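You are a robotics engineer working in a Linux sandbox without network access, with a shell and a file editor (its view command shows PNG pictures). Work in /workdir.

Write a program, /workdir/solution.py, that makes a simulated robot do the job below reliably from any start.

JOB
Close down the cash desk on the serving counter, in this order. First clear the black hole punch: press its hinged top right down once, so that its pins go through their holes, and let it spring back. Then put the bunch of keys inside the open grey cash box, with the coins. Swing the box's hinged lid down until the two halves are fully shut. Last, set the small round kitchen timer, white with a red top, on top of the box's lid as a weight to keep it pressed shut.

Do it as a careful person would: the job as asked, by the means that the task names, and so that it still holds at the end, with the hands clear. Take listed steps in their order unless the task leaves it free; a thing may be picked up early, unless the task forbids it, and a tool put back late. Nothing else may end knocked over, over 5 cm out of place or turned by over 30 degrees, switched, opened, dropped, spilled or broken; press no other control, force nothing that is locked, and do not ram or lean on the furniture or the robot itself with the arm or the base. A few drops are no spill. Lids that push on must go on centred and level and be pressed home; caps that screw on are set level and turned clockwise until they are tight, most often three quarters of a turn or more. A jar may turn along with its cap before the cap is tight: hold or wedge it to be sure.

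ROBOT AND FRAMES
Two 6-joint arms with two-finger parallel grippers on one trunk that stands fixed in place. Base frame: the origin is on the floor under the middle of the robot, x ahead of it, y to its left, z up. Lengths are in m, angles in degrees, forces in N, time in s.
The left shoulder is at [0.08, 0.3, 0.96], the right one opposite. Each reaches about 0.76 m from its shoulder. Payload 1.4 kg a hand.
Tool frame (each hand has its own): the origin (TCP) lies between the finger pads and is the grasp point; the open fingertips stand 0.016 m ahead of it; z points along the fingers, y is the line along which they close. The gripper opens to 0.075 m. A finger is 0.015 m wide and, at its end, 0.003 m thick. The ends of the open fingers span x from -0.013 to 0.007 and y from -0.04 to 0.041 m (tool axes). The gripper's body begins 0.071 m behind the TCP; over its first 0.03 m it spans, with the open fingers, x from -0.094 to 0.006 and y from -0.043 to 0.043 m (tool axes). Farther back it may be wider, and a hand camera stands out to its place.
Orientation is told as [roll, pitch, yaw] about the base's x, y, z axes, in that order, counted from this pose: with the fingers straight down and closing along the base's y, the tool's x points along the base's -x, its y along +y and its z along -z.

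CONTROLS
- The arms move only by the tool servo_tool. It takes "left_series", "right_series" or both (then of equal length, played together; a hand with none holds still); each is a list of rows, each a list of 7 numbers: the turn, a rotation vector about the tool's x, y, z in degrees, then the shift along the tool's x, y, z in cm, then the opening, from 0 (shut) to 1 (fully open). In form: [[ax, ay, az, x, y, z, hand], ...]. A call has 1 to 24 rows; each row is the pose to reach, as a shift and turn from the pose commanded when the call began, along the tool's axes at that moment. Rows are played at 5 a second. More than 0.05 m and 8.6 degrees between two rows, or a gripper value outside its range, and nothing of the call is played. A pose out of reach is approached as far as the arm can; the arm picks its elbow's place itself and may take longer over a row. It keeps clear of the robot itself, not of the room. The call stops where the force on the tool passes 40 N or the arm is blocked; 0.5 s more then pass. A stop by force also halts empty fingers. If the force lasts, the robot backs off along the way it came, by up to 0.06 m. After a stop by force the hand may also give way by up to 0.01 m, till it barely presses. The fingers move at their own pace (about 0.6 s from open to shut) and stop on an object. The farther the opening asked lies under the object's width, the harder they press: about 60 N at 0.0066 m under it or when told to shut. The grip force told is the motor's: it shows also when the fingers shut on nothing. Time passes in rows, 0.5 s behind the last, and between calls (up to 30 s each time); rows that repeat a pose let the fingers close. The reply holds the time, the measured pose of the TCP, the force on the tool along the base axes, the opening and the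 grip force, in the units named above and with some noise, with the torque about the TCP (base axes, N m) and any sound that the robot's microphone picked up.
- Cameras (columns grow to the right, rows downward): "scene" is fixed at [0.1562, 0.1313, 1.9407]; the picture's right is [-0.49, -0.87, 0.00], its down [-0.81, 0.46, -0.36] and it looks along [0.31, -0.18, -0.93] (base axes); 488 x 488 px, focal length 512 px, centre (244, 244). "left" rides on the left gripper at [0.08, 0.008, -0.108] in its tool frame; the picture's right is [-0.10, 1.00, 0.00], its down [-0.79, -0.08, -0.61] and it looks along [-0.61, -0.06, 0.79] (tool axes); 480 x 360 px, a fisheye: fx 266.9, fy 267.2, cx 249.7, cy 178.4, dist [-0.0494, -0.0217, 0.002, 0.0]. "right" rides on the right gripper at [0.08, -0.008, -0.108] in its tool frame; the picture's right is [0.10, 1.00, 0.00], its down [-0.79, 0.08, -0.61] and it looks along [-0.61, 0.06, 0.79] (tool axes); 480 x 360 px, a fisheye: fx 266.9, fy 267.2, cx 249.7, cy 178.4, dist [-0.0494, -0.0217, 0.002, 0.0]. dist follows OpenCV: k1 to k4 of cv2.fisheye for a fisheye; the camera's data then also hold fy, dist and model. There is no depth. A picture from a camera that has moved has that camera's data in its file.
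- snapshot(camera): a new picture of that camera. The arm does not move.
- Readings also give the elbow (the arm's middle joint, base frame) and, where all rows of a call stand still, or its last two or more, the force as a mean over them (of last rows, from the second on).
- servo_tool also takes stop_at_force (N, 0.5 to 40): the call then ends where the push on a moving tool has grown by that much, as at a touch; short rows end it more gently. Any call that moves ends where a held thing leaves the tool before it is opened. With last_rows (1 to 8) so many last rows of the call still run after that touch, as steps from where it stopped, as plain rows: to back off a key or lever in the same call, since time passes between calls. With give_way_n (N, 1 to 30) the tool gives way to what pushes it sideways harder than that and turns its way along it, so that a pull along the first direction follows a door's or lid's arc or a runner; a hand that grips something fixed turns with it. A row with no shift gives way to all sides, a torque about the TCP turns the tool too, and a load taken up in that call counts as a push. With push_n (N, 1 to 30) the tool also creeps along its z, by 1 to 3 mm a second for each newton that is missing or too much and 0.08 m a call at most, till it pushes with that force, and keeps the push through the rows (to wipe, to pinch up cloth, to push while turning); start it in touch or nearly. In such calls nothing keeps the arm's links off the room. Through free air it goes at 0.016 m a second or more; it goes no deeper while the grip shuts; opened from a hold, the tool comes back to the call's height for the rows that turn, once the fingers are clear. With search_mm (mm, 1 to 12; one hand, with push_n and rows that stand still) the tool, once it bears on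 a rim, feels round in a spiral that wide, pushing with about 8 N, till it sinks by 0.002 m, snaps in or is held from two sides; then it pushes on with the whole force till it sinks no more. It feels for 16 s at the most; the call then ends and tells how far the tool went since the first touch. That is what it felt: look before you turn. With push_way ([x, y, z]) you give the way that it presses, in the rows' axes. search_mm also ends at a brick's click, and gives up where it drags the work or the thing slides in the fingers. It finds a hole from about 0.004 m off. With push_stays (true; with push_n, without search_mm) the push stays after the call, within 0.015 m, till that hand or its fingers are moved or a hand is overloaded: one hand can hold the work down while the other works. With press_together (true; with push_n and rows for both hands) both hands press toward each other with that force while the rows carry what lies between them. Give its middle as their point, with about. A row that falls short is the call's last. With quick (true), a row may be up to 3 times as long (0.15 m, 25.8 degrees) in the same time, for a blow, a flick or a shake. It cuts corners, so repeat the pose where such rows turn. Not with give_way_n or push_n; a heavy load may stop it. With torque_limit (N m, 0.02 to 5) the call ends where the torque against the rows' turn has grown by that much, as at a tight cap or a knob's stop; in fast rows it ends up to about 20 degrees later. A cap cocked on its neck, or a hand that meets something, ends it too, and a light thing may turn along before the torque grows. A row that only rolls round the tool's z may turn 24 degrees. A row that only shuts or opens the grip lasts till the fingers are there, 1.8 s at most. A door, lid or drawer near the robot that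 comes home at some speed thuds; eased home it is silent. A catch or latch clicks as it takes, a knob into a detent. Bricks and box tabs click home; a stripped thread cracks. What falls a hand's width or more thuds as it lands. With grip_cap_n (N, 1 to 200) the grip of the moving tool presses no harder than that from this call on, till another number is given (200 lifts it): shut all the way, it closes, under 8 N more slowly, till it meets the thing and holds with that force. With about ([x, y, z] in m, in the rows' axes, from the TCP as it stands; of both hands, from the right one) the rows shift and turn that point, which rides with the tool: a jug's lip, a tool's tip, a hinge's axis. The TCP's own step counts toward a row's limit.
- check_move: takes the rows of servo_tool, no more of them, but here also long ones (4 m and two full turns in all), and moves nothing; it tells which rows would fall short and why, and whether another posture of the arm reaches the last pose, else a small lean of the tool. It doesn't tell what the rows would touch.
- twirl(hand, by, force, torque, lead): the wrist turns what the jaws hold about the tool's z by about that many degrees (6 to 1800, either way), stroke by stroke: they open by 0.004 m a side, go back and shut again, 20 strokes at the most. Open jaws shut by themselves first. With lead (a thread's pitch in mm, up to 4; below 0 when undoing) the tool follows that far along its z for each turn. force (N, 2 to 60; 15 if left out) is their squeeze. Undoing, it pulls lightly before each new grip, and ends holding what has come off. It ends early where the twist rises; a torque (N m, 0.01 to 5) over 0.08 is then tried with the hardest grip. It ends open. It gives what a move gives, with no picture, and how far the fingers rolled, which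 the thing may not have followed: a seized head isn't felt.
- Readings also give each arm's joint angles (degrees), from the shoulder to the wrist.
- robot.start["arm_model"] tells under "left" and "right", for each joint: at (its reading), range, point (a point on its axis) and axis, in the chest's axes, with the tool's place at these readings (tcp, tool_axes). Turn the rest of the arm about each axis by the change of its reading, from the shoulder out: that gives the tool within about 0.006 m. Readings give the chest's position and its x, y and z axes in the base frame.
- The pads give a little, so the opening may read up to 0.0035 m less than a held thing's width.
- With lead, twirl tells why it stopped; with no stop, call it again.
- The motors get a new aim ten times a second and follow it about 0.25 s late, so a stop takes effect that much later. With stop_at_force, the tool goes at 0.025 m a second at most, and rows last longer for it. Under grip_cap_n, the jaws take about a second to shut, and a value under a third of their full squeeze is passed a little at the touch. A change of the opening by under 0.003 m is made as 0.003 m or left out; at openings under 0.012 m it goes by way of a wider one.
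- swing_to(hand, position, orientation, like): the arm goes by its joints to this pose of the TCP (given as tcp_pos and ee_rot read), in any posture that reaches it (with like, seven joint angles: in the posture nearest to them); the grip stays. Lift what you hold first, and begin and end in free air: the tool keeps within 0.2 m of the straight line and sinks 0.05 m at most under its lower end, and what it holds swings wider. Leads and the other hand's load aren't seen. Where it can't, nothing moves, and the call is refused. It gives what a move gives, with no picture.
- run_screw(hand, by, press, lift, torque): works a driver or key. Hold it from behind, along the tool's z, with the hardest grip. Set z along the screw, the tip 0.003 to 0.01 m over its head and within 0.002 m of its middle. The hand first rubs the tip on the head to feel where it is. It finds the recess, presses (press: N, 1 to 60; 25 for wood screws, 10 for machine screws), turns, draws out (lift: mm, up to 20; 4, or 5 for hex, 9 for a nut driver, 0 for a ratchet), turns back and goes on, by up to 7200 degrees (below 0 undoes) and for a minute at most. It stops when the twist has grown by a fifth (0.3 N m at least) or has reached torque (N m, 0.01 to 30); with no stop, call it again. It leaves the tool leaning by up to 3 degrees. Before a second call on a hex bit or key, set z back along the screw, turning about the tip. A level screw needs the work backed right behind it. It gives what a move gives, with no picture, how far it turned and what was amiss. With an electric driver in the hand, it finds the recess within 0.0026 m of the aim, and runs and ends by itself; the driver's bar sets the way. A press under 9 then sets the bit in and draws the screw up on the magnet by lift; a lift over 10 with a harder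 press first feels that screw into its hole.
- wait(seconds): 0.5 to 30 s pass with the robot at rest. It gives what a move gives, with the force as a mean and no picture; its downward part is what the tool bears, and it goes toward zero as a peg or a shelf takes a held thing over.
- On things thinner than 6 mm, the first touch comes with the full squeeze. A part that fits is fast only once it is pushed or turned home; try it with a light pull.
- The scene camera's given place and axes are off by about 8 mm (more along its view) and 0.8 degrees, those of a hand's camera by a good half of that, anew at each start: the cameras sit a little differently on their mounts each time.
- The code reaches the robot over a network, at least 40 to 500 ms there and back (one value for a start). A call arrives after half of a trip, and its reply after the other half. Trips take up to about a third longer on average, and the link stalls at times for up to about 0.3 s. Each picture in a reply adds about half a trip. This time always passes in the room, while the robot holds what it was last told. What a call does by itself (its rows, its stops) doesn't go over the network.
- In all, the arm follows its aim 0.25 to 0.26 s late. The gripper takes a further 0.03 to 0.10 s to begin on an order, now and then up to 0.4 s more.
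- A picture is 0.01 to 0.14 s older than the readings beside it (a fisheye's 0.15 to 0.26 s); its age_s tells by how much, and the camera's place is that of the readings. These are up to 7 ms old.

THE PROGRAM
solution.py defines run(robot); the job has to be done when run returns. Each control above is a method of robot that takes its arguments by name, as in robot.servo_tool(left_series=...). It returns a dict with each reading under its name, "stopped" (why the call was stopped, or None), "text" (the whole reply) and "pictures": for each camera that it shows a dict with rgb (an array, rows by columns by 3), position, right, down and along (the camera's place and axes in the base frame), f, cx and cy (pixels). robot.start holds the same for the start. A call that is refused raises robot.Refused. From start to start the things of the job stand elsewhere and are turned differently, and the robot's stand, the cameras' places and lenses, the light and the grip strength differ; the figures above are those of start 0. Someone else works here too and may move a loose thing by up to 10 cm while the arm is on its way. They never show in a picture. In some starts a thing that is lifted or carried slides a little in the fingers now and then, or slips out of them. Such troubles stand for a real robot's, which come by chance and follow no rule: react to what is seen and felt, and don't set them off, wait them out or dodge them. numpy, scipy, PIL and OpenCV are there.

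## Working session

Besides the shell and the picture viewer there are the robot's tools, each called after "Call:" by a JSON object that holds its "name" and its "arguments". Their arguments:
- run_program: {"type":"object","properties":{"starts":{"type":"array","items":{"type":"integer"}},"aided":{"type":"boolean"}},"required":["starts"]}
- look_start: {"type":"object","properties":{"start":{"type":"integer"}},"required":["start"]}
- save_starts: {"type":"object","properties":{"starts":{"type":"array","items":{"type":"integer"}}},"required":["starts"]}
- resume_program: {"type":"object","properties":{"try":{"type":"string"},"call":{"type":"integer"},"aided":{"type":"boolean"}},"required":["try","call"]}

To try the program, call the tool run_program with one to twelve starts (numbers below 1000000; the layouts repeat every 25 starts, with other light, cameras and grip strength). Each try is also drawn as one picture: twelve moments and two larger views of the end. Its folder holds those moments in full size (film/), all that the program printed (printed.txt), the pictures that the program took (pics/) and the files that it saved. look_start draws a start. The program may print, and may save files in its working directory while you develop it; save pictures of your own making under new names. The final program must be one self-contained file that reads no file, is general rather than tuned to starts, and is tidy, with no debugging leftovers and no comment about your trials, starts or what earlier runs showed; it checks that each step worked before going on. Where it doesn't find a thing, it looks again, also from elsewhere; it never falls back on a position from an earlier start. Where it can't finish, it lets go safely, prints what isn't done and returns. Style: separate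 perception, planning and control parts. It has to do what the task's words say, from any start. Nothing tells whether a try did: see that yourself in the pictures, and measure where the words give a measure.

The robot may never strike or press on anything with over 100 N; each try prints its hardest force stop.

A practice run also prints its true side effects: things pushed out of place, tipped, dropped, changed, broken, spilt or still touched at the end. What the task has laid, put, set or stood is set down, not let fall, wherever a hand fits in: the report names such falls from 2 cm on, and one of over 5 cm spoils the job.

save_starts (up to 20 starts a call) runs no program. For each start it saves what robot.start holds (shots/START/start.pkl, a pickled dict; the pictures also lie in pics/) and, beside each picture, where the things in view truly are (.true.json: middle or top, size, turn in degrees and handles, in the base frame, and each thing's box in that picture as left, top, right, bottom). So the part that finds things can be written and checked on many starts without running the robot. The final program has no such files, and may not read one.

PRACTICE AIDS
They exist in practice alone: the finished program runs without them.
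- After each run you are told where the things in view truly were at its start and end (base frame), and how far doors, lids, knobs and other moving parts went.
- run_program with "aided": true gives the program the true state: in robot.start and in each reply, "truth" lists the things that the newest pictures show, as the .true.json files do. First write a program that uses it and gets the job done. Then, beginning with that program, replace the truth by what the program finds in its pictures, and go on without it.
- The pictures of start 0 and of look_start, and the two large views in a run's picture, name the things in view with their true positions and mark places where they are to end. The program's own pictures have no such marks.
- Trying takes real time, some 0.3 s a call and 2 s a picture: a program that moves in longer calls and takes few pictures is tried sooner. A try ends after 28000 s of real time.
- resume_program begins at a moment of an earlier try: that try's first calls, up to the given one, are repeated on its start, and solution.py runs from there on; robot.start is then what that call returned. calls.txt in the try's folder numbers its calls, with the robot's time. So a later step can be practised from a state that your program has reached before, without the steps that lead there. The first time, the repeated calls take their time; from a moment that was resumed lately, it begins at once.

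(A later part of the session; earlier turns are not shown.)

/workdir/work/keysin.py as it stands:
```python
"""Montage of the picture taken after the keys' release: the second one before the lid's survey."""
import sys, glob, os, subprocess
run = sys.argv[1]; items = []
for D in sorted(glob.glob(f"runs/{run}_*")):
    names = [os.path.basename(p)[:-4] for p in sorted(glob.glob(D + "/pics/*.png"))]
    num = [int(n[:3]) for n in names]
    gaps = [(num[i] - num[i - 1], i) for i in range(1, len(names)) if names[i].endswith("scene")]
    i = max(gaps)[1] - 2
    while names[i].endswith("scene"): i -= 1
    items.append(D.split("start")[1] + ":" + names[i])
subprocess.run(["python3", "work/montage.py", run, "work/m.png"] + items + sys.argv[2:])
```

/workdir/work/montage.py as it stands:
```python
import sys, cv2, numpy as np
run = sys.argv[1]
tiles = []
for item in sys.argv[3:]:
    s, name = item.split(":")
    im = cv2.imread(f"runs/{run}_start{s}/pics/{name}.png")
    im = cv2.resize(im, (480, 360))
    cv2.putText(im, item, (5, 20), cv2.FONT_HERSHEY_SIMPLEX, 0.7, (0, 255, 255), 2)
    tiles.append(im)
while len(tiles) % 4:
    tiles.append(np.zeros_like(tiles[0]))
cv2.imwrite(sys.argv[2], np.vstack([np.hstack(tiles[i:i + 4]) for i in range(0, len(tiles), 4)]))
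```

View /workdir/work/m.png

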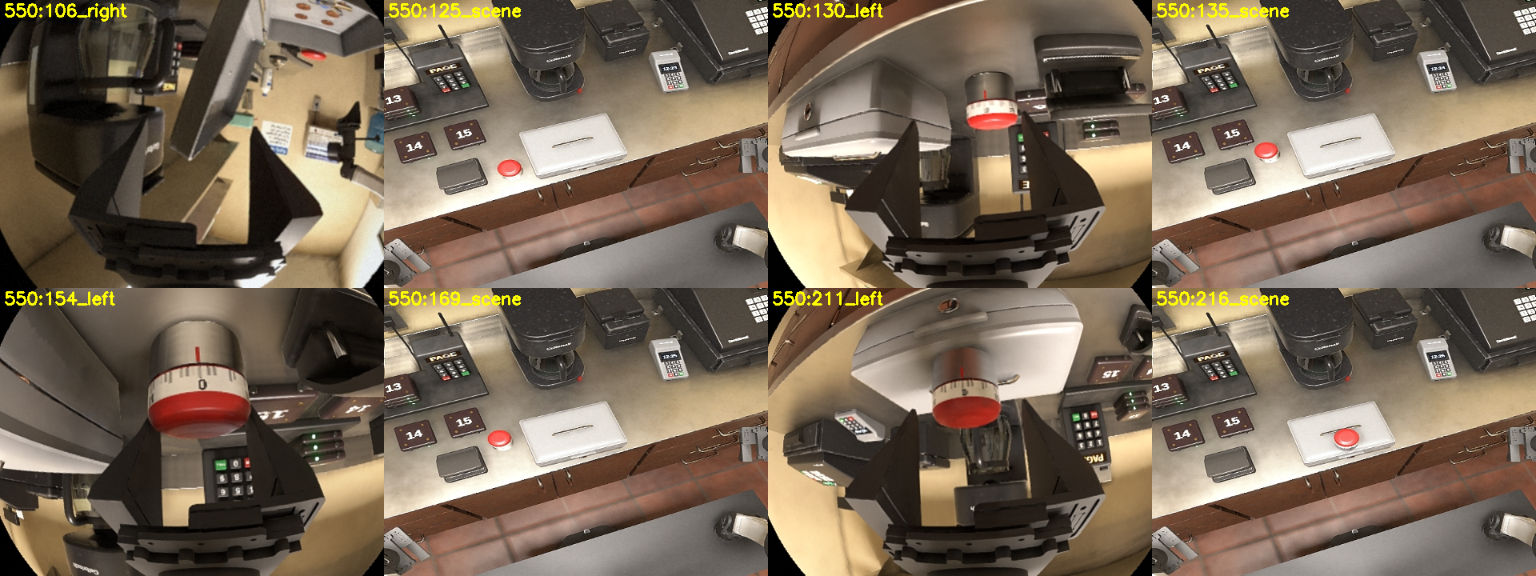

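Call:
{"name": "run_program", "arguments": {"starts": [562,563,564,565,566,567,568,570,571,572,573,574]}}

```text
start 562: the program ran to its end; ended at 324 s after 155 calls; force stops 0; side effects: none; picture: runs/048_start562/film.png
truly, at the start (base frame, m): hole punch lever middle [0.51, 0.16, 0.938], turned to -0.0 degrees (shut 0.0, open 16.0); bunch of keys middle [0.455, -0.395, 0.883], turned -58.0 degrees; cash box top [0.531, -0.164, 0.884], turned 43.0 degrees; cash box lid middle [0.442, -0.069, 1.014], turned to 105.0 degrees (shut 0.0, open 105.0); kitchen timer middle [0.454, 0.052, 0.897], turned 91.0 degrees; coin middle [0.462, -0.202, 0.885], turned -13.0 degrees; coin middle [0.498, -0.236, 0.885], turned 147.0 degrees; coin middle [0.496, -0.165, 0.885], turned -53.0 degrees; coin middle [0.532, -0.199, 0.885], turned 107.0 degrees; hole punch middle [0.52, 0.16, 0.899], turned -90.0 degrees; cash box middle [0.531, -0.164, 0.906], turned 43.0 degrees; coin middle [0.53, -0.129, 0.885], turned -93.0 degrees; dial middle [0.454, 0.052, 0.928], turned to 0.0 degrees (shut 0.0, open 355.0); coin middle [0.566, -0.163, 0.885], turned 67.0 degrees; coin middle [0.564, -0.092, 0.885], turned -133.0 degrees; coin middle [0.6, -0.126, 0.885], turned 27.0 degrees
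truly, at the end (base frame, m): hole punch lever middle [0.51, 0.16, 0.938], turned to -0.0 degrees (shut 0.0, open 16.0); cash box lid middle [0.533, -0.166, 0.956], turned to -0.0 degrees (shut 0.0, open 105.0); kitchen timer middle [0.56, -0.195, 0.98], turned 23.0 degrees; desk bell middle [0.57, 0.52, 0.911], turned 90.0 degrees; dial middle [0.56, -0.195, 1.01], turned to 0.0 degrees (shut 0.0, open 355.0); hole punch middle [0.52, 0.16, 0.899], turned -90.0 degrees; cash box middle [0.532, -0.164, 0.906], turned 43.0 degrees; card reader cancel key middle [0.64, -0.511, 0.905], slid to -0.0 (shut 0.0, open 0.002); card reader enter key middle [0.635, -0.543, 0.905], slid to -0.0 (shut 0.0, open 0.002)
truly, parts that move: hole punch lever turns from 0 (shut) to 16 (open) degrees: -0 at the start, -0 to 16 on the way, -0 at the end; cash box lid turns from 0 (shut) to 105 (open) degrees: 105 at the start, -0 to 105 on the way, -0 at the end; dial turns from 0 (shut) to 355 (open) degrees: 0 at the start, 0 to 0 on the way, 0 at the end; card reader cancel key slides from 0 (shut) to 2 (open) mm: -0 at the start, -0 to -0 on the way, -0 at the end; card reader enter key slides from 0 (shut) to 2 (open) mm: -0 at the start, -0 to -0 on the way, -0 at the end; butter lid turns from 0 (shut) to 95 (open) degrees: -0 at the start, -0 to -0 on the way, -0 at the end; coffee machine switch turns from -7 (shut) to 7 (open) degrees: -7 at the start, -7 to -7 on the way, -7 at the end; card reader five key slides from 0 (shut) to 2 (open) mm: -0 at the start, -0 to -0 on the way, -0 at the end
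The cash desk is closed down.

start 563: the program ran to its end; ended at 412 s after 194 calls; force stops 0; side effects: none; picture: runs/048_start563/film.png
truly, at the start (base frame, m): hole punch lever middle [0.51, 0.21, 0.938], turned to -0.0 degrees (shut 0.0, open 16.0); bunch of keys middle [0.473, -0.435, 0.883], turned -48.0 degrees; cash box top [0.503, -0.127, 0.884], turned -86.0 degrees; cash box lid middle [0.633, -0.118, 1.014], turned to 105.0 degrees (shut 0.0, open 105.0); kitchen timer middle [0.479, 0.083, 0.897], turned 117.0 degrees; coin middle [0.489, -0.205, 0.885], turned -102.0 degrees; coin middle [0.482, -0.155, 0.885], turned -62.0 degrees; hole punch middle [0.52, 0.21, 0.899], turned -90.0 degrees; coin middle [0.538, -0.198, 0.885], turned 98.0 degrees; coin middle [0.475, -0.106, 0.885], turned -22.0 degrees; cash box middle [0.503, -0.127, 0.906], turned -86.0 degrees; coin middle [0.531, -0.148, 0.885], turned 138.0 degrees; dial middle [0.479, 0.083, 0.928], turned to 0.0 degrees (shut 0.0, open 355.0); coin middle [0.468, -0.056, 0.885], turned 18.0 degrees; coin middle [0.524, -0.099, 0.885], turned 178.0 degrees; coin middle [0.517, -0.049, 0.885], turned -142.0 degrees
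truly, at the end (base frame, m): hole punch lever middle [0.51, 0.21, 0.938], turned to -0.0 degrees (shut 0.0, open 16.0); bunch of keys middle [0.494, -0.125, 0.889], turned -25.0 degrees; cash box top [0.503, -0.127, 0.884], turned -86.0 degrees; cash box lid middle [0.501, -0.127, 0.956], turned to -0.0 degrees (shut 0.0, open 105.0); kitchen timer middle [0.462, -0.129, 0.98], turned 117.0 degrees; coin middle [0.489, -0.205, 0.885], turned -102.0 degrees; dial middle [0.462, -0.129, 1.01], turned to 1.0 degrees (shut 0.0, open 355.0); hole punch middle [0.52, 0.21, 0.899], turned -90.0 degrees; coin middle [0.482, -0.155, 0.885], turned -62.0 degrees; desk bell middle [0.57, 0.57, 0.911], turned 90.0 degrees; coin middle [0.538, -0.198, 0.885], turned 98.0 degrees; cash box middle [0.503, -0.127, 0.906], turned -86.0 degrees; coin middle [0.475, -0.106, 0.885], turned -22.0 degrees; card reader enter key middle [0.635, -0.493, 0.905], slid to -0.0 (shut 0.0, open 0.002); card reader cancel key middle [0.64, -0.461, 0.905], slid to -0.0 (shut 0.0, open 0.002); coin middle [0.531, -0.148, 0.885], turned 138.0 degrees
truly, parts that move: hole punch lever turns from 0 (shut) to 16 (open) degrees: -0 at the start, -0 to 16 on the way, -0 at the end; cash box lid turns from 0 (shut) to 105 (open) degrees: 105 at the start, -0 to 105 on the way, -0 at the end; dial turns from 0 (shut) to 355 (open) degrees: 0 at the start, 0 to 1.4 on the way, 1 at the end; card reader cancel key slides from 0 (shut) to 2 (open) mm: -0 at the start, -0 to -0 on the way, -0 at the end; card reader enter key slides from 0 (shut) to 2 (open) mm: -0 at the start, -0 to -0 on the way, -0 at the end; pager three key slides from 0 (shut) to 4 (open) mm: -0 at the start, -0 to -0 on the way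, -0 at the end; pager two key slides from 0 (shut) to 4 (open) mm: -0 at the start, -0 to -0 on the way, -0 at the end; butter lid turns from 0 (shut) to 95 (open) degrees: -0 at the start, -0 to -0 on the way, -0 at the end
weight_lid: the timer has slid in the fingers
The cash desk is closed down.

start 564: the program ran to its end; ended at 359 s after 162 calls; force stops 0; side effects: none; picture: runs/048_start564/film.png
truly, at the start (base frame, m): hole punch lever middle [0.51, 0.21, 0.938], turned to -0.0 degrees (shut 0.0, open 16.0); bunch of keys middle [0.599, -0.328, 0.883], turned 54.0 degrees; cash box top [0.528, -0.107, 0.884], turned 96.0 degrees; cash box lid middle [0.399, -0.121, 1.014], turned to 105.0 degrees (shut 0.0, open 105.0); kitchen timer middle [0.453, 0.093, 0.897], turned -64.0 degrees; hole punch middle [0.52, 0.21, 0.899], turned -90.0 degrees; coin middle [0.517, -0.185, 0.885], turned 40.0 degrees; dial middle [0.453, 0.093, 0.928], turned to 0.0 degrees (shut 0.0, open 355.0); coin middle [0.508, -0.136, 0.885], turned 0.0 degrees; coin middle [0.499, -0.087, 0.885], turned -40.0 degrees; coin middle [0.566, -0.176, 0.885], turned -160.0 degrees; cash box middle [0.528, -0.107, 0.906], turned 96.0 degrees; coin middle [0.557, -0.127, 0.885], turned 160.0 degrees; coin middle [0.49, -0.038, 0.885], turned -80.0 degrees; coin middle [0.548, -0.078, 0.885], turned 120.0 degrees; coin middle [0.539, -0.029, 0.885], turned 80.0 degrees
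truly, at the end (base frame, m): hole punch lever middle [0.51, 0.21, 0.938], turned to -0.0 degrees (shut 0.0, open 16.0); bunch of keys middle [0.543, -0.148, 0.888], turned 57.0 degrees; cash box top [0.529, -0.108, 0.884], turned 96.0 degrees; cash box lid middle [0.531, -0.107, 0.956], turned to -0.0 degrees (shut 0.0, open 105.0); kitchen timer middle [0.57, -0.103, 0.98], turned -69.0 degrees; hole punch middle [0.52, 0.21, 0.899], turned -90.0 degrees; desk bell middle [0.57, 0.57, 0.911], turned 90.0 degrees; coin middle [0.518, -0.186, 0.885], turned 40.0 degrees; coin middle [0.509, -0.136, 0.885], turned 0.0 degrees; card reader enter key middle [0.635, -0.493, 0.905], slid to -0.0 (shut 0.0, open 0.002); card reader cancel key middle [0.64, -0.461, 0.905], slid to -0.0 (shut 0.0, open 0.002); coin middle [0.566, -0.177, 0.885], turned -160.0 degrees
truly, parts that move: hole punch lever turns from 0 (shut) to 16 (open) degrees: -0 at the start, -0 to 16 on the way, -0 at the end; cash box lid turns from 0 (shut) to 105 (open) degrees: 105 at the start, -0 to 105 on the way, -0 at the end; dial turns from 0 (shut) to 355 (open) degrees: 0 at the start, 0 to 0 on the way, 0 at the end; card reader cancel key slides from 0 (shut) to 2 (open) mm: -0 at the start, -0 to -0 on the way, -0 at the end; card reader enter key slides from 0 (shut) to 2 (open) mm: -0 at the start, -0 to -0 on the way, -0 at the end; pager one key slides from 0 (shut) to 4 (open) mm: -0 at the start, -0 to -0 on the way, -0 at the end; coffee machine switch turns from -7 (shut) to 7 (open) degrees: -7 at the start, -7 to -7 on the way, -7 at the end; butter lid turns from 0 (shut) to 95 (open) degrees: -0 at the start, -0 to -0 on the way, -0 at the end
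The cash desk is closed down.

start 565: the program ran to its end; ended at 406 s after 172 calls; force stops 0; side effects: none; picture: runs/048_start565/film.png
truly, at the start (base frame, m): hole punch lever middle [0.51, 0.16, 0.938], turned to -0.0 degrees (shut 0.0, open 16.0); bunch of keys middle [0.537, -0.416, 0.883], turned -47.0 degrees; cash box top [0.56, -0.173, 0.884], turned 85.0 degrees; cash box lid middle [0.43, -0.163, 1.014], turned to 105.0 degrees (shut 0.0, open 105.0); kitchen timer middle [0.44, 0.037, 0.897], turned 154.0 degrees; coin middle [0.534, -0.248, 0.885], turned 29.0 degrees; hole punch middle [0.52, 0.16, 0.899], turned -90.0 degrees; coin middle [0.584, -0.248, 0.885], turned -171.0 degrees; coin middle [0.535, -0.198, 0.885], turned -11.0 degrees; card reader cancel key middle [0.64, -0.511, 0.905], slid to -0.0 (shut 0.0, open 0.002); card reader enter key middle [0.635, -0.543, 0.905], slid to -0.0 (shut 0.0, open 0.002); dial middle [0.44, 0.037, 0.928], turned to 0.0 degrees (shut 0.0, open 355.0); coin middle [0.585, -0.198, 0.885], turned 149.0 degrees; cash box middle [0.56, -0.173, 0.906], turned 85.0 degrees; coin middle [0.535, -0.148, 0.885], turned -51.0 degrees; card reader five key middle [0.669, -0.533, 0.911], slid to -0.0 (shut 0.0, open 0.002)
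truly, at the end (base frame, m): hole punch lever middle [0.51, 0.16, 0.938], turned to -0.0 degrees (shut 0.0, open 16.0); bunch of keys middle [0.547, -0.237, 0.889], turned 32.0 degrees; cash box top [0.562, -0.174, 0.884], turned 85.0 degrees; cash box lid middle [0.564, -0.174, 0.956], turned to -0.0 degrees (shut 0.0, open 105.0); kitchen timer middle [0.608, -0.179, 0.98], turned 102.0 degrees; coin middle [0.536, -0.199, 0.885], turned -11.0 degrees; hole punch middle [0.52, 0.16, 0.899], turned -90.0 degrees; coin middle [0.585, -0.25, 0.885], turned -172.0 degrees; coin middle [0.537, -0.149, 0.885], turned -51.0 degrees; cash box middle [0.562, -0.174, 0.906], turned 85.0 degrees; card reader cancel key middle [0.64, -0.511, 0.905], slid to -0.0 (shut 0.0, open 0.002); card reader enter key middle [0.635, -0.543, 0.905], slid to -0.0 (shut 0.0, open 0.002); coin middle [0.586, -0.2, 0.885], turned 149.0 degrees; dial middle [0.608, -0.179, 1.01], turned to 0.0 degrees (shut 0.0, open 355.0)
truly, parts that move: hole punch lever turns from 0 (shut) to 16 (open) degrees: -0 at the start, -0 to 16 on the way, -0 at the end; cash box lid turns from 0 (shut) to 105 (open) degrees: 105 at the start, -0 to 105 on the way, -0 at the end; card reader cancel key slides from 0 (shut) to 2 (open) mm: -0 at the start, -0 to -0 on the way, -0 at the end; card reader enter key slides from 0 (shut) to 2 (open) mm: -0 at the start, -0 to -0 on the way, -0 at the end; dial turns from 0 (shut) to 355 (open) degrees: 0 at the start, 0 to 0 on the way, 0 at the end; card reader five key slides from 0 (shut) to 2 (open) mm: -0 at the start, -0 to -0 on the way, -0 at the end; butter lid turns from 0 (shut) to 95 (open) degrees: -0 at the start, -0 to -0 on the way, -0 at the end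; pager one key slides from 0 (shut) to 4 (open) mm: -0 at the start, -0 to -0 on the way, -0 at the end
stow_keys: the keys are not seen in the box
The cash desk is closed down.

start 566: the program ran to its end; ended at 385 s after 169 calls; force stops 0; side effects: none; picture: runs/048_start566/film.png
truly, at the start (base frame, m): hole punch lever middle [0.51, 0.21, 0.938], turned to -0.0 degrees (shut 0.0, open 16.0); bunch of keys middle [0.459, -0.344, 0.883], turned 88.0 degrees; cash box top [0.55, -0.1, 0.884], turned -94.0 degrees; cash box lid middle [0.68, -0.109, 1.014], turned to 105.0 degrees (shut 0.0, open 105.0); kitchen timer middle [0.554, 0.093, 0.897], turned -119.0 degrees; hole punch middle [0.52, 0.21, 0.899], turned -90.0 degrees; coin middle [0.525, -0.175, 0.885], turned -110.0 degrees; coin middle [0.525, -0.125, 0.885], turned -70.0 degrees; coin middle [0.575, -0.175, 0.885], turned 90.0 degrees; coin middle [0.525, -0.075, 0.885], turned -30.0 degrees; cash box middle [0.55, -0.1, 0.906], turned -94.0 degrees; coin middle [0.575, -0.125, 0.885], turned 130.0 degrees; dial middle [0.554, 0.093, 0.928], turned to 0.0 degrees (shut 0.0, open 355.0); coin middle [0.575, -0.075, 0.885], turned 170.0 degrees; coin middle [0.525, -0.025, 0.885], turned 10.0 degrees; guest pager middle [0.67, 0.3, 0.89], turned -90.0 degrees
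truly, at the end (base frame, m): hole punch lever middle [0.51, 0.21, 0.938], turned to -0.0 degrees (shut 0.0, open 16.0); cash box lid middle [0.548, -0.1, 0.956], turned to -0.0 degrees (shut 0.0, open 105.0); kitchen timer middle [0.509, -0.098, 0.98], turned -133.0 degrees; hole punch middle [0.52, 0.21, 0.899], turned -90.0 degrees; dial middle [0.509, -0.098, 1.01], turned to 0.1 degrees (shut 0.0, open 355.0); card reader enter key middle [0.635, -0.493, 0.905], slid to -0.0 (shut 0.0, open 0.002); card reader cancel key middle [0.64, -0.461, 0.905], slid to -0.0 (shut 0.0, open 0.002)
truly, parts that move: hole punch lever turns from 0 (shut) to 16 (open) degrees: -0 at the start, -0 to 16 on the way, -0 at the end; cash box lid turns from 0 (shut) to 105 (open) degrees: 105 at the start, -0 to 105 on the way, -0 at the end; dial turns from 0 (shut) to 355 (open) degrees: 0 at the start, 0 to 0.1 on the way, 0.1 at the end; card reader cancel key slides from 0 (shut) to 2 (open) mm: -0 at the start, -0 to -0 on the way, -0 at the end; card reader enter key slides from 0 (shut) to 2 (open) mm: -0 at the start, -0 to -0 on the way, -0 at the end; pager three key slides from 0 (shut) to 4 (open) mm: -0 at the start, -0 to -0 on the way, -0 at the end; pager two key slides from 0 (shut) to 4 (open) mm: -0 at the start, -0 to -0 on the way, -0 at the end; pager six key slides from 0 (shut) to 4 (open) mm: -0 at the start, -0 to -0 on the way, -0 at the end
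The cash desk is closed down.

start 567: the program ran to its end; ended at 327 s after 156 calls; force stops 0; side effects: none; picture: runs/048_start567/film.png
truly, at the start (base frame, m): hole punch lever middle [0.51, 0.21, 0.938], turned to -0.0 degrees (shut 0.0, open 16.0); bunch of keys middle [0.538, -0.296, 0.883], turned -13.0 degrees; cash box top [0.546, -0.12, 0.884], turned 4.0 degrees; cash box lid middle [0.537, 0.01, 1.014], turned to 105.0 degrees (shut 0.0, open 105.0); kitchen timer middle [0.533, 0.079, 0.897], turned 108.0 degrees; coin middle [0.475, -0.155, 0.885], turned 108.0 degrees; hole punch middle [0.52, 0.21, 0.899], turned -90.0 degrees; coin middle [0.468, -0.106, 0.885], turned -52.0 degrees; coin middle [0.525, -0.148, 0.885], turned 68.0 degrees; coin middle [0.518, -0.099, 0.885], turned -92.0 degrees; cash box middle [0.546, -0.12, 0.906], turned 4.0 degrees; coin middle [0.574, -0.141, 0.885], turned 28.0 degrees; dial middle [0.533, 0.079, 0.928], turned to 0.0 degrees (shut 0.0, open 355.0); coin middle [0.567, -0.092, 0.885], turned -132.0 degrees; coin middle [0.624, -0.134, 0.885], turned -12.0 degrees; guest pager middle [0.67, 0.3, 0.89], turned -90.0 degrees
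truly, at the end (base frame, m): hole punch lever middle [0.51, 0.21, 0.938], turned to -0.0 degrees (shut 0.0, open 16.0); cash box lid middle [0.546, -0.124, 0.956], turned to -0.0 degrees (shut 0.0, open 105.0); kitchen timer middle [0.551, -0.162, 0.98], turned 40.0 degrees; hole punch middle [0.52, 0.21, 0.899], turned -90.0 degrees; desk bell middle [0.57, 0.57, 0.911], turned 90.0 degrees; dial middle [0.551, -0.162, 1.01], turned to 0.0 degrees (shut 0.0, open 355.0)
truly, parts that move: hole punch lever turns from 0 (shut) to 16 (open) degrees: -0 at the start, -0 to 16 on the way, -0 at the end; cash box lid turns from 0 (shut) to 105 (open) degrees: 105 at the start, -0 to 105 on the way, -0 at the end; dial turns from 0 (shut) to 355 (open) degrees: 0 at the start, 0 to 0 on the way, 0 at the end; card reader cancel key slides from 0 (shut) to 2 (open) mm: -0 at the start, -0 to -0 on the way, -0 at the end; card reader enter key slides from 0 (shut) to 2 (open) mm: -0 at the start, -0 to -0 on the way, -0 at the end; butter lid turns from 0 (shut) to 95 (open) degrees: -0 at the start, -0 to -0 on the way, -0 at the end; coffee machine switch turns from -7 (shut) to 7 (open) degrees: -7 at the start, -7 to -7 on the way, -7 at the end; card reader five key slides from 0 (shut) to 2 (open) mm: -0 at the start, -0 to -0 on the way, -0 at the end
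stow_keys: the hand does not see the keys as expected
The cash desk is closed down.

start 568: the program ran to its end; ended at 327 s after 156 calls; force stops 0; side effects: none; picture: runs/048_start568/film.png
truly, at the start (base frame, m): hole punch lever middle [0.51, 0.21, 0.938], turned to -0.0 degrees (shut 0.0, open 16.0); bunch of keys middle [0.502, -0.339, 0.883], turned 26.0 degrees; cash box top [0.531, -0.128, 0.884], turned 10.0 degrees; cash box lid middle [0.508, 0.0, 1.014], turned to 105.0 degrees (shut 0.0, open 105.0); kitchen timer middle [0.569, 0.08, 0.897], turned 168.0 degrees; coin middle [0.464, -0.17, 0.885], turned 114.0 degrees; coin middle [0.452, -0.122, 0.885], turned -46.0 degrees; hole punch middle [0.52, 0.21, 0.899], turned -90.0 degrees; coin middle [0.513, -0.158, 0.885], turned 74.0 degrees; coin middle [0.501, -0.11, 0.885], turned -86.0 degrees; cash box middle [0.531, -0.128, 0.906], turned 10.0 degrees; coin middle [0.561, -0.146, 0.885], turned 34.0 degrees; coin middle [0.549, -0.098, 0.885], turned -126.0 degrees; coin middle [0.61, -0.134, 0.885], turned -6.0 degrees; dial middle [0.569, 0.08, 0.928], turned to 0.0 degrees (shut 0.0, open 355.0); coin middle [0.598, -0.086, 0.885], turned -166.0 degrees
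truly, at the end (base frame, m): hole punch lever middle [0.51, 0.21, 0.938], turned to -0.0 degrees (shut 0.0, open 16.0); cash box lid middle [0.531, -0.13, 0.956], turned to -0.0 degrees (shut 0.0, open 105.0); kitchen timer middle [0.542, -0.17, 0.98], turned 98.0 degrees; desk bell middle [0.57, 0.57, 0.911], turned 90.0 degrees; hole punch middle [0.52, 0.21, 0.899], turned -90.0 degrees; dial middle [0.542, -0.17, 1.01], turned to 0.0 degrees (shut 0.0, open 355.0); card reader enter key middle [0.635, -0.493, 0.905], slid to -0.0 (shut 0.0, open 0.002); card reader cancel key middle [0.64, -0.461, 0.905], slid to -0.0 (shut 0.0, open 0.002); cash box middle [0.531, -0.128, 0.906], turned 10.0 degrees
truly, parts that move: hole punch lever turns from 0 (shut) to 16 (open) degrees: -0 at the start, -0 to 16 on the way, -0 at the end; cash box lid turns from 0 (shut) to 105 (open) degrees: 105 at the start, -0 to 105 on the way, -0 at the end; dial turns from 0 (shut) to 355 (open) degrees: 0 at the start, 0 to 0 on the way, 0 at the end; card reader cancel key slides from 0 (shut) to 2 (open) mm: -0 at the start, -0 to -0 on the way, -0 at the end; card reader enter key slides from 0 (shut) to 2 (open) mm: -0 at the start, -0 to -0 on the way, -0 at the end; coffee machine switch turns from -7 (shut) to 7 (open) degrees: -7 at the start, -7 to -7 on the way, -7 at the end; butter lid turns from 0 (shut) to 95 (open) degrees: -0 at the start, -0 to -0 on the way, -0 at the end; pager one key slides from 0 (shut) to 4 (open) mm: -0 at the start, -0 to -0 on the way, -0 at the end
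The cash desk is closed down.

start 570: the program ran to its end; ended at 305 s after 150 calls; force stops 0; side effects: none; picture: runs/048_start570/film.png
truly, at the start (base frame, m): hole punch lever middle [0.46, 0.16, 0.938], turned to -0.0 degrees (shut 0.0, open 16.0); bunch of keys middle [0.477, -0.47, 0.883], turned -156.0 degrees; cash box top [0.465, -0.163, 0.884], turned -137.0 degrees; cash box lid middle [0.554, -0.258, 1.014], turned to 105.0 degrees (shut 0.0, open 105.0); kitchen timer middle [0.483, 0.04, 0.897], turned 12.0 degrees; coin middle [0.432, -0.235, 0.885], turned 47.0 degrees; coin middle [0.395, -0.201, 0.885], turned -153.0 degrees; hole punch middle [0.47, 0.16, 0.899], turned -90.0 degrees; coin middle [0.466, -0.198, 0.885], turned 87.0 degrees; coin middle [0.43, -0.164, 0.885], turned -113.0 degrees; cash box middle [0.465, -0.163, 0.906], turned -137.0 degrees; coin middle [0.5, -0.162, 0.885], turned 127.0 degrees; coin middle [0.464, -0.128, 0.885], turned -73.0 degrees; desk bell middle [0.52, 0.52, 0.911], turned 90.0 degrees; guest pager middle [0.62, 0.25, 0.89], turned -90.0 degrees; dial middle [0.483, 0.04, 0.928], turned to 0.0 degrees (shut 0.0, open 355.0)
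truly, at the end (base frame, m): hole punch lever middle [0.46, 0.16, 0.938], turned to -0.0 degrees (shut 0.0, open 16.0); bunch of keys middle [0.469, -0.152, 0.889], turned 178.0 degrees; cash box top [0.465, -0.163, 0.884], turned -137.0 degrees; cash box lid middle [0.463, -0.161, 0.956], turned to -0.0 degrees (shut 0.0, open 105.0); kitchen timer middle [0.428, -0.136, 0.98], turned -43.0 degrees; coin middle [0.432, -0.235, 0.885], turned 47.0 degrees; desk bell middle [0.52, 0.52, 0.911], turned 90.0 degrees; dial middle [0.428, -0.136, 1.01], turned to 0.1 degrees (shut 0.0, open 355.0); coin middle [0.466, -0.198, 0.885], turned 87.0 degrees; hole punch middle [0.47, 0.16, 0.899], turned -90.0 degrees; cash box middle [0.465, -0.163, 0.906], turned -137.0 degrees; card reader cancel key middle [0.59, -0.511, 0.905], slid to -0.0 (shut 0.0, open 0.002); card reader enter key middle [0.585, -0.543, 0.905], slid to -0.0 (shut 0.0, open 0.002); coin middle [0.5, -0.162, 0.885], turned 127.0 degrees; card reader five key middle [0.619, -0.533, 0.911], slid to -0.0 (shut 0.0, open 0.002); guest pager middle [0.62, 0.25, 0.89], turned -90.0 degrees
truly, parts that move: hole punch lever turns from 0 (shut) to 16 (open) degrees: -0 at the start, -0 to 16 on the way, -0 at the end; cash box lid turns from 0 (shut) to 105 (open) degrees: 105 at the start, -0 to 105 on the way, -0 at the end; dial turns from 0 (shut) to 355 (open) degrees: 0 at the start, 0 to 0.1 on the way, 0.1 at the end; card reader cancel key slides from 0 (shut) to 2 (open) mm: -0 at the start, -0 to -0 on the way, -0 at the end; card reader enter key slides from 0 (shut) to 2 (open) mm: -0 at the start, -0 to -0 on the way, -0 at the end; pager one key slides from 0 (shut) to 4 (open) mm: -0 at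 the start, -0 to -0 on the way, -0 at the end; pager four key slides from 0 (shut) to 4 (open) mm: -0 at the start, -0 to -0 on the way, -0 at the end; pager three key slides from 0 (shut) to 4 (open) mm: -0 at the start, -0 to -0 on the way, -0 at the end
The cash desk is closed down.

start 571: the program ran to its end; ended at 319 s after 161 calls; force stops 0; side effects: none; picture: runs/048_start571/film.png
truly, at the start (base frame, m): hole punch lever middle [0.56, 0.26, 0.938], turned to -0.0 degrees (shut 0.0, open 16.0); bunch of keys middle [0.502, -0.221, 0.883], turned -58.0 degrees; cash box top [0.568, -0.035, 0.884], turned 8.0 degrees; cash box lid middle [0.549, 0.094, 1.014], turned to 105.0 degrees (shut 0.0, open 105.0); kitchen timer middle [0.543, 0.127, 0.897], turned -57.0 degrees; hole punch middle [0.57, 0.26, 0.899], turned -90.0 degrees; dial middle [0.543, 0.127, 0.928], turned to 0.0 degrees (shut 0.0, open 355.0); coin middle [0.5, -0.076, 0.885], turned 113.0 degrees; coin middle [0.549, -0.065, 0.885], turned 72.0 degrees; coin middle [0.489, -0.027, 0.885], turned -48.0 degrees; cash box middle [0.568, -0.035, 0.906], turned 8.0 degrees; card reader cancel key middle [0.69, -0.411, 0.905], slid to -0.0 (shut 0.0, open 0.002); coin middle [0.538, -0.016, 0.885], turned -88.0 degrees; coin middle [0.598, -0.054, 0.885], turned 32.0 degrees; guest pager middle [0.72, 0.35, 0.89], turned -90.0 degrees; guest pager middle [0.72, 0.21, 0.89], turned -90.0 degrees
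truly, at the end (base frame, m): hole punch lever middle [0.56, 0.26, 0.938], turned to -0.0 degrees (shut 0.0, open 16.0); cash box lid middle [0.568, -0.038, 0.956], turned to -0.0 degrees (shut 0.0, open 105.0); kitchen timer middle [0.541, 0.004, 0.98], turned -102.0 degrees; hole punch middle [0.57, 0.26, 0.899], turned -90.0 degrees
truly, parts that move: hole punch lever turns from 0 (shut) to 16 (open) degrees: -0 at the start, -0 to 16 on the way, -0 at the end; cash box lid turns from 0 (shut) to 105 (open) degrees: 105 at the start, -0 to 105 on the way, -0 at the end; dial turns from 0 (shut) to 355 (open) degrees: 0 at the start, 0 to 0.1 on the way, 0.1 at the end; card reader cancel key slides from 0 (shut) to 2 (open) mm: -0 at the start, -0 to -0 on the way, -0 at the end; coffee machine switch turns from -7 (shut) to 7 (open) degrees: -7 at the start, -7 to -7 on the way, -7 at the end; butter lid turns from 0 (shut) to 95 (open) degrees: -0 at the start, -0 to -0 on the way, -0 at the end; card reader five key slides from 0 (shut) to 2 (open) mm: -0 at the start, -0 to -0 on the way, -0 at the end
The cash desk is closed down.

start 572: the program ran to its end; ended at 342 s after 180 calls; force stops 0; side effects: none; picture: runs/048_start572/film.png
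truly, at the start (base frame, m): hole punch lever middle [0.56, 0.26, 0.938], turned to -0.0 degrees (shut 0.0, open 16.0); bunch of keys middle [0.613, -0.316, 0.883], turned 16.0 degrees; cash box top [0.566, -0.097, 0.884], turned -86.0 degrees; cash box lid middle [0.696, -0.087, 1.014], turned to 105.0 degrees (shut 0.0, open 105.0); kitchen timer middle [0.485, 0.135, 0.897], turned -86.0 degrees; hole punch middle [0.57, 0.26, 0.899], turned -90.0 degrees; dial middle [0.485, 0.135, 0.928], turned to 0.0 degrees (shut 0.0, open 355.0); coin middle [0.552, -0.175, 0.885], turned -101.0 degrees; coin middle [0.545, -0.125, 0.885], turned -61.0 degrees; coin middle [0.602, -0.167, 0.885], turned 98.0 degrees; cash box middle [0.566, -0.097, 0.906], turned -86.0 degrees; coin middle [0.538, -0.076, 0.885], turned -21.0 degrees; coin middle [0.594, -0.118, 0.885], turned 138.0 degrees; coin middle [0.587, -0.069, 0.885], turned 179.0 degrees; coin middle [0.53, -0.027, 0.885], turned 19.0 degrees; card reader cancel key middle [0.69, -0.411, 0.905], slid to -0.0 (shut 0.0, open 0.002)
truly, at the end (base frame, m): hole punch lever middle [0.56, 0.26, 0.938], turned to -0.0 degrees (shut 0.0, open 16.0); bunch of keys middle [0.565, -0.09, 0.888], turned -31.0 degrees; cash box top [0.566, -0.097, 0.884], turned -86.0 degrees; cash box lid middle [0.564, -0.097, 0.956], turned to -0.0 degrees (shut 0.0, open 105.0); kitchen timer middle [0.527, -0.102, 0.98], turned -131.0 degrees; hole punch middle [0.57, 0.26, 0.899], turned -90.0 degrees; coin middle [0.552, -0.175, 0.885], turned -102.0 degrees; dial middle [0.527, -0.102, 1.01], turned to 0.0 degrees (shut 0.0, open 355.0); coin middle [0.545, -0.125, 0.885], turned -62.0 degrees
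truly, parts that move: hole punch lever turns from 0 (shut) to 16 (open) degrees: -0 at the start, -0 to 16 on the way, -0 at the end; cash box lid turns from 0 (shut) to 105 (open) degrees: 105 at the start, -0 to 105 on the way, -0 at the end; dial turns from 0 (shut) to 355 (open) degrees: 0 at the start, 0 to 0 on the way, 0 at the end; card reader cancel key slides from 0 (shut) to 2 (open) mm: -0 at the start, -0 to -0 on the way, -0 at the end; card reader enter key slides from 0 (shut) to 2 (open) mm: -0 at the start, -0 to -0 on the way, -0 at the end; coffee machine switch turns from -7 (shut) to 7 (open) degrees: -7 at the start, -7 to -7 on the way, -7 at the end; butter lid turns from 0 (shut) to 95 (open) degrees: -0 at the start, -0 to -0 on the way, -0 at the end; pager one key slides from 0 (shut) to 4 (open) mm: -0 at the start, -0 to -0 on the way, -0 at the end
The cash desk is closed down.

start 573: the program ran to its end; ended at 328 s after 170 calls; force stops 0; side effects: none; picture: runs/048_start573/film.png
truly, at the start (base frame, m): hole punch lever middle [0.51, 0.21, 0.938], turned to -0.0 degrees (shut 0.0, open 16.0); bunch of keys middle [0.479, -0.424, 0.883], turned -80.0 degrees; cash box top [0.529, -0.113, 0.884], turned 17.0 degrees; cash box lid middle [0.49, 0.011, 1.014], turned to 105.0 degrees (shut 0.0, open 105.0); kitchen timer middle [0.54, 0.099, 0.897], turned 85.0 degrees; coin middle [0.468, -0.164, 0.885], turned 121.0 degrees; coin middle [0.45, -0.117, 0.885], turned -39.0 degrees; hole punch middle [0.52, 0.21, 0.899], turned -90.0 degrees; coin middle [0.515, -0.145, 0.885], turned 81.0 degrees; coin middle [0.497, -0.099, 0.885], turned -79.0 degrees; cash box middle [0.529, -0.113, 0.906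], turned 17.0 degrees; coin middle [0.561, -0.127, 0.885], turned 41.0 degrees; dial middle [0.54, 0.099, 0.928], turned to 0.0 degrees (shut 0.0, open 355.0); coin middle [0.543, -0.081, 0.885], turned -119.0 degrees; coin middle [0.608, -0.109, 0.885], turned 1.0 degrees; guest pager middle [0.67, 0.3, 0.89], turned -90.0 degrees
truly, at the end (base frame, m): hole punch lever middle [0.51, 0.21, 0.938], turned to -0.0 degrees (shut 0.0, open 16.0); cash box lid middle [0.53, -0.115, 0.956], turned to -0.0 degrees (shut 0.0, open 105.0); kitchen timer middle [0.544, -0.153, 0.98], turned 15.0 degrees; hole punch middle [0.52, 0.21, 0.899], turned -90.0 degrees; desk bell middle [0.57, 0.57, 0.911], turned 90.0 degrees; dial middle [0.544, -0.153, 1.01], turned to 0.0 degrees (shut 0.0, open 355.0); card reader enter key middle [0.635, -0.493, 0.905], slid to -0.0 (shut 0.0, open 0.002); card reader cancel key middle [0.64, -0.461, 0.905], slid to -0.0 (shut 0.0, open 0.002); cash box middle [0.529, -0.113, 0.906], turned 17.0 degrees
truly, parts that move: hole punch lever turns from 0 (shut) to 16 (open) degrees: -0 at the start, -0 to 16 on the way, -0 at the end; cash box lid turns from 0 (shut) to 105 (open) degrees: 105 at the start, -0 to 105 on the way, -0 at the end; dial turns from 0 (shut) to 355 (open) degrees: 0 at the start, 0 to 0 on the way, 0 at the end; card reader cancel key slides from 0 (shut) to 2 (open) mm: -0 at the start, -0 to -0 on the way, -0 at the end; card reader enter key slides from 0 (shut) to 2 (open) mm: -0 at the start, -0 to -0 on the way, -0 at the end; coffee machine switch turns from -7 (shut) to 7 (open) degrees: -7 at the start, -7 to -7 on the way, -7 at the end; butter lid turns from 0 (shut) to 95 (open) degrees: -0 at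 the start, -0 to -0 on the way, -0 at the end; forks drawer slides from 0 (shut) to 416 (open) mm: 0 at the start, 0 to 0 on the way, 0 at the end
The cash desk is closed down.

start 574: the program ran to its end; ended at 345 s after 168 calls; force stops 0; side effects: none; picture: runs/048_start574/film.png
truly, at the start (base frame, m): hole punch lever middle [0.56, 0.21, 0.938], turned to -0.0 degrees (shut 0.0, open 16.0); bunch of keys middle [0.589, -0.308, 0.883], turned -31.0 degrees; cash box top [0.572, -0.12, 0.884], turned 21.0 degrees; cash box lid middle [0.526, 0.002, 1.014], turned to 105.0 degrees (shut 0.0, open 105.0); kitchen timer middle [0.487, 0.08, 0.897], turned 170.0 degrees; coin middle [0.514, -0.174, 0.885], turned 125.0 degrees; coin middle [0.493, -0.128, 0.885], turned -35.0 degrees; hole punch middle [0.57, 0.21, 0.899], turned -90.0 degrees; coin middle [0.56, -0.153, 0.885], turned 85.0 degrees; coin middle [0.539, -0.108, 0.885], turned -75.0 degrees; dial middle [0.487, 0.08, 0.928], turned to 0.0 degrees (shut 0.0, open 355.0); cash box middle [0.572, -0.12, 0.906], turned 21.0 degrees; coin middle [0.605, -0.132, 0.885], turned 45.0 degrees; coin middle [0.584, -0.087, 0.885], turned -115.0 degrees; coin middle [0.651, -0.112, 0.885], turned 4.0 degrees; guest pager middle [0.72, 0.3, 0.89], turned -90.0 degrees
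truly, at the end (base frame, m): hole punch lever middle [0.56, 0.21, 0.938], turned to -0.0 degrees (shut 0.0, open 16.0); cash box lid middle [0.573, -0.122, 0.956], turned to -0.0 degrees (shut 0.0, open 105.0); kitchen timer middle [0.588, -0.159, 0.98], turned 98.0 degrees; hole punch middle [0.57, 0.21, 0.899], turned -90.0 degrees; desk bell middle [0.62, 0.57, 0.911], turned 90.0 degrees; dial middle [0.588, -0.159, 1.01], turned to 0.0 degrees (shut 0.0, open 355.0)
truly, parts that move: hole punch lever turns from 0 (shut) to 16 (open) degrees: -0 at the start, -0 to 16 on the way, -0 at the end; cash box lid turns from 0 (shut) to 105 (open) degrees: 105 at the start, -0 to 105 on the way, -0 at the end; dial turns from 0 (shut) to 355 (open) degrees: 0 at the start, 0 to 0 on the way, 0 at the end; card reader cancel key slides from 0 (shut) to 2 (open) mm: -0 at the start, -0 to -0 on the way, -0 at the end; card reader enter key slides from 0 (shut) to 2 (open) mm: -0 at the start, -0 to -0 on the way, -0 at the end; coffee machine switch turns from -7 (shut) to 7 (open) degrees: -7 at the start, -7 to -7 on the way, -7 at the end; card reader five key slides from 0 (shut) to 2 (open) mm: -0 at the start, -0 to -0 on the way, -0 at the end; pager call key slides from 0 (shut) to 4 (open) mm: -0 at the start, -0 to -0 on the way, -0 at the end
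stow_keys: the hand does not see the keys as expected
The cash desk is closed down.
```

```bash
cd /workdir && md5sum solution.py work/keep_047_final.py && wc -l solution.py && python3 work/keysin.py 048 | tail -20
```

```text
4df1cae2438df9e73f184c32391432a2  solution.py
4df1cae2438df9e73f184c32391432a2  work/keep_047_final.py
1780 solution.py
```

View /workdir/work/m.png

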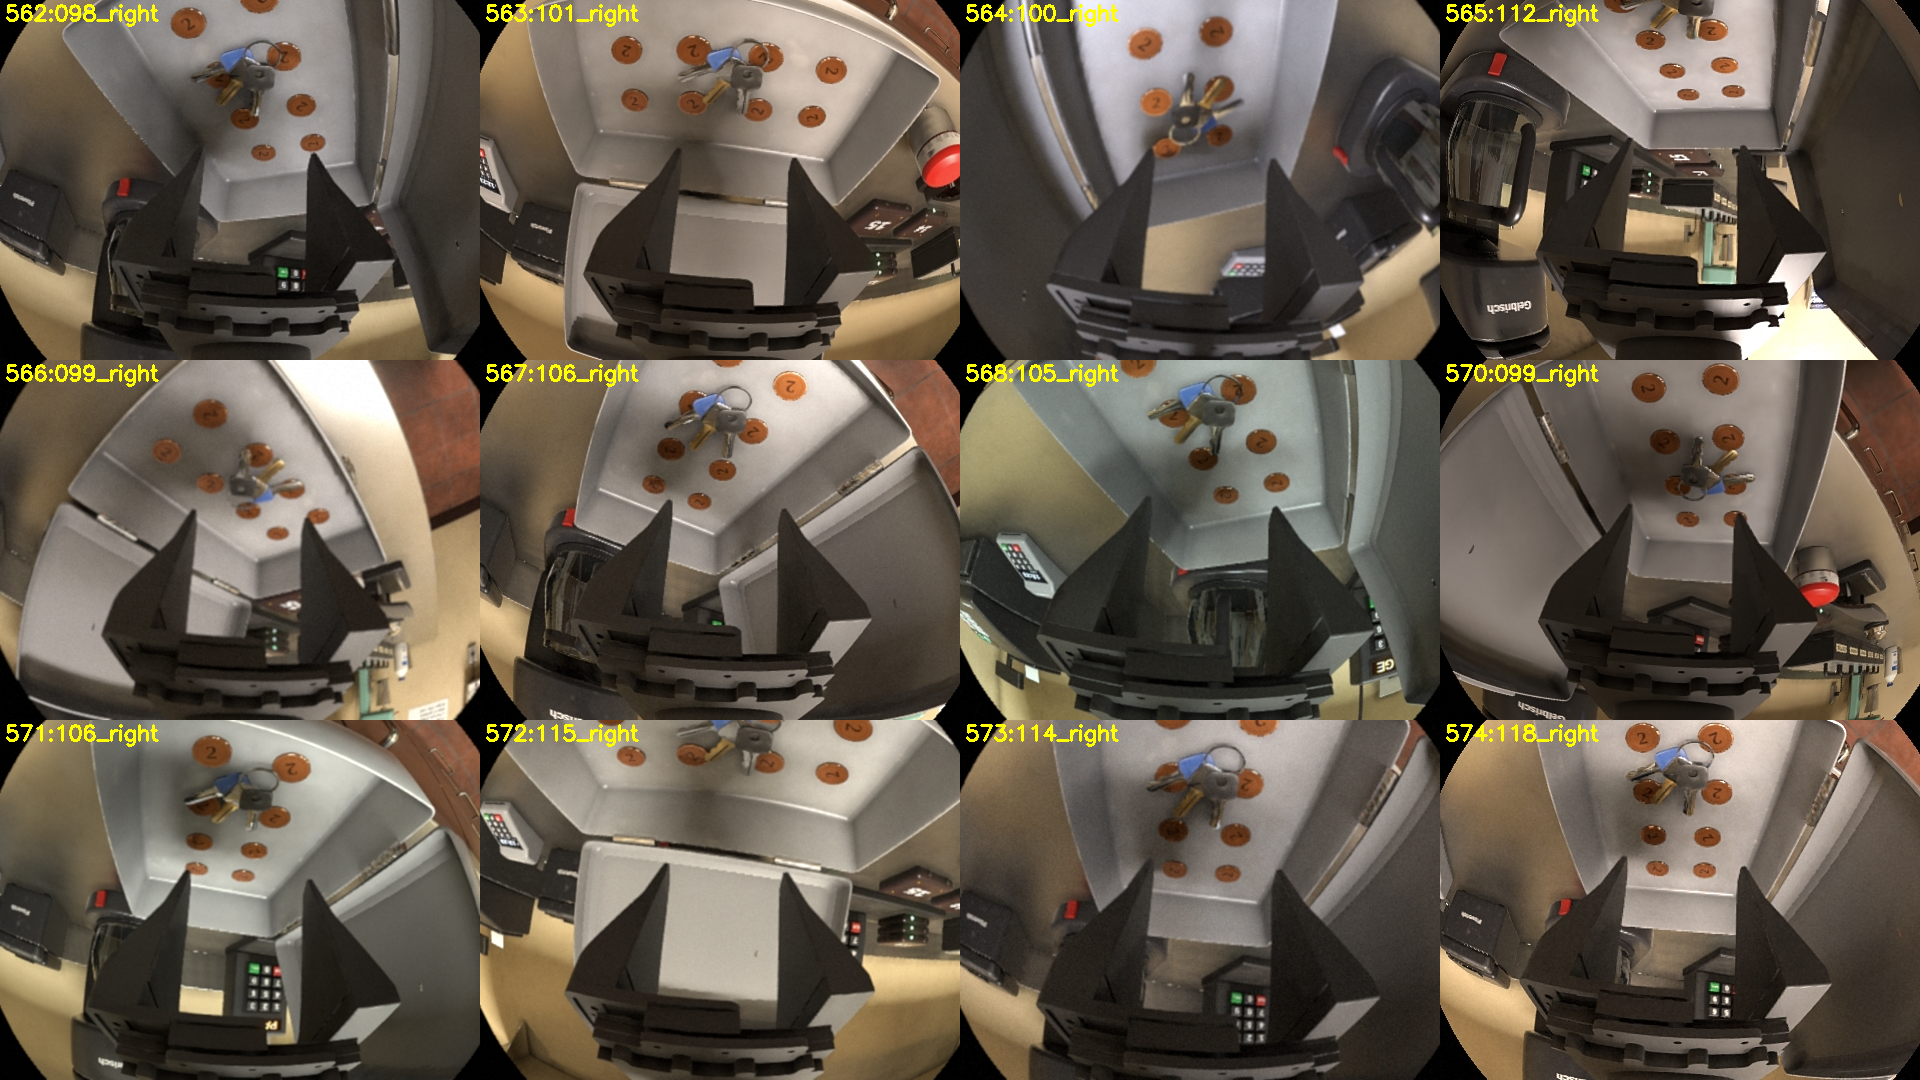

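```bash
cd /workdir && ls -la work/m.png && cat work/keysin.py && ls | head -50
```

```text
-rw-r--r-- 1 agent agent 3088711 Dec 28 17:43 work/m.png
"""Montage of the picture taken after the keys' release: the second one before the lid's survey."""
import sys, glob, os, subprocess
run = sys.argv[1]; items = []
for D in sorted(glob.glob(f"runs/{run}_*")):
    names = [os.path.basename(p)[:-4] for p in sorted(glob.glob(D + "/pics/*.png"))]
    num = [int(n[:3]) for n in names]
    gaps = [(num[i] - num[i - 1], i) for i in range(1, len(names)) if names[i].endswith("scene")]
    i = max(gaps)[1] - 2
    while names[i].endswith("scene"): i -= 1
    items.append(D.split("start")[1] + ":" + names[i])
subprocess.run(["python3", "work/montage.py", run, "work/m.png"] + items + sys.argv[2:])
pics
runs
shots
solution.py
src
start0
work
```

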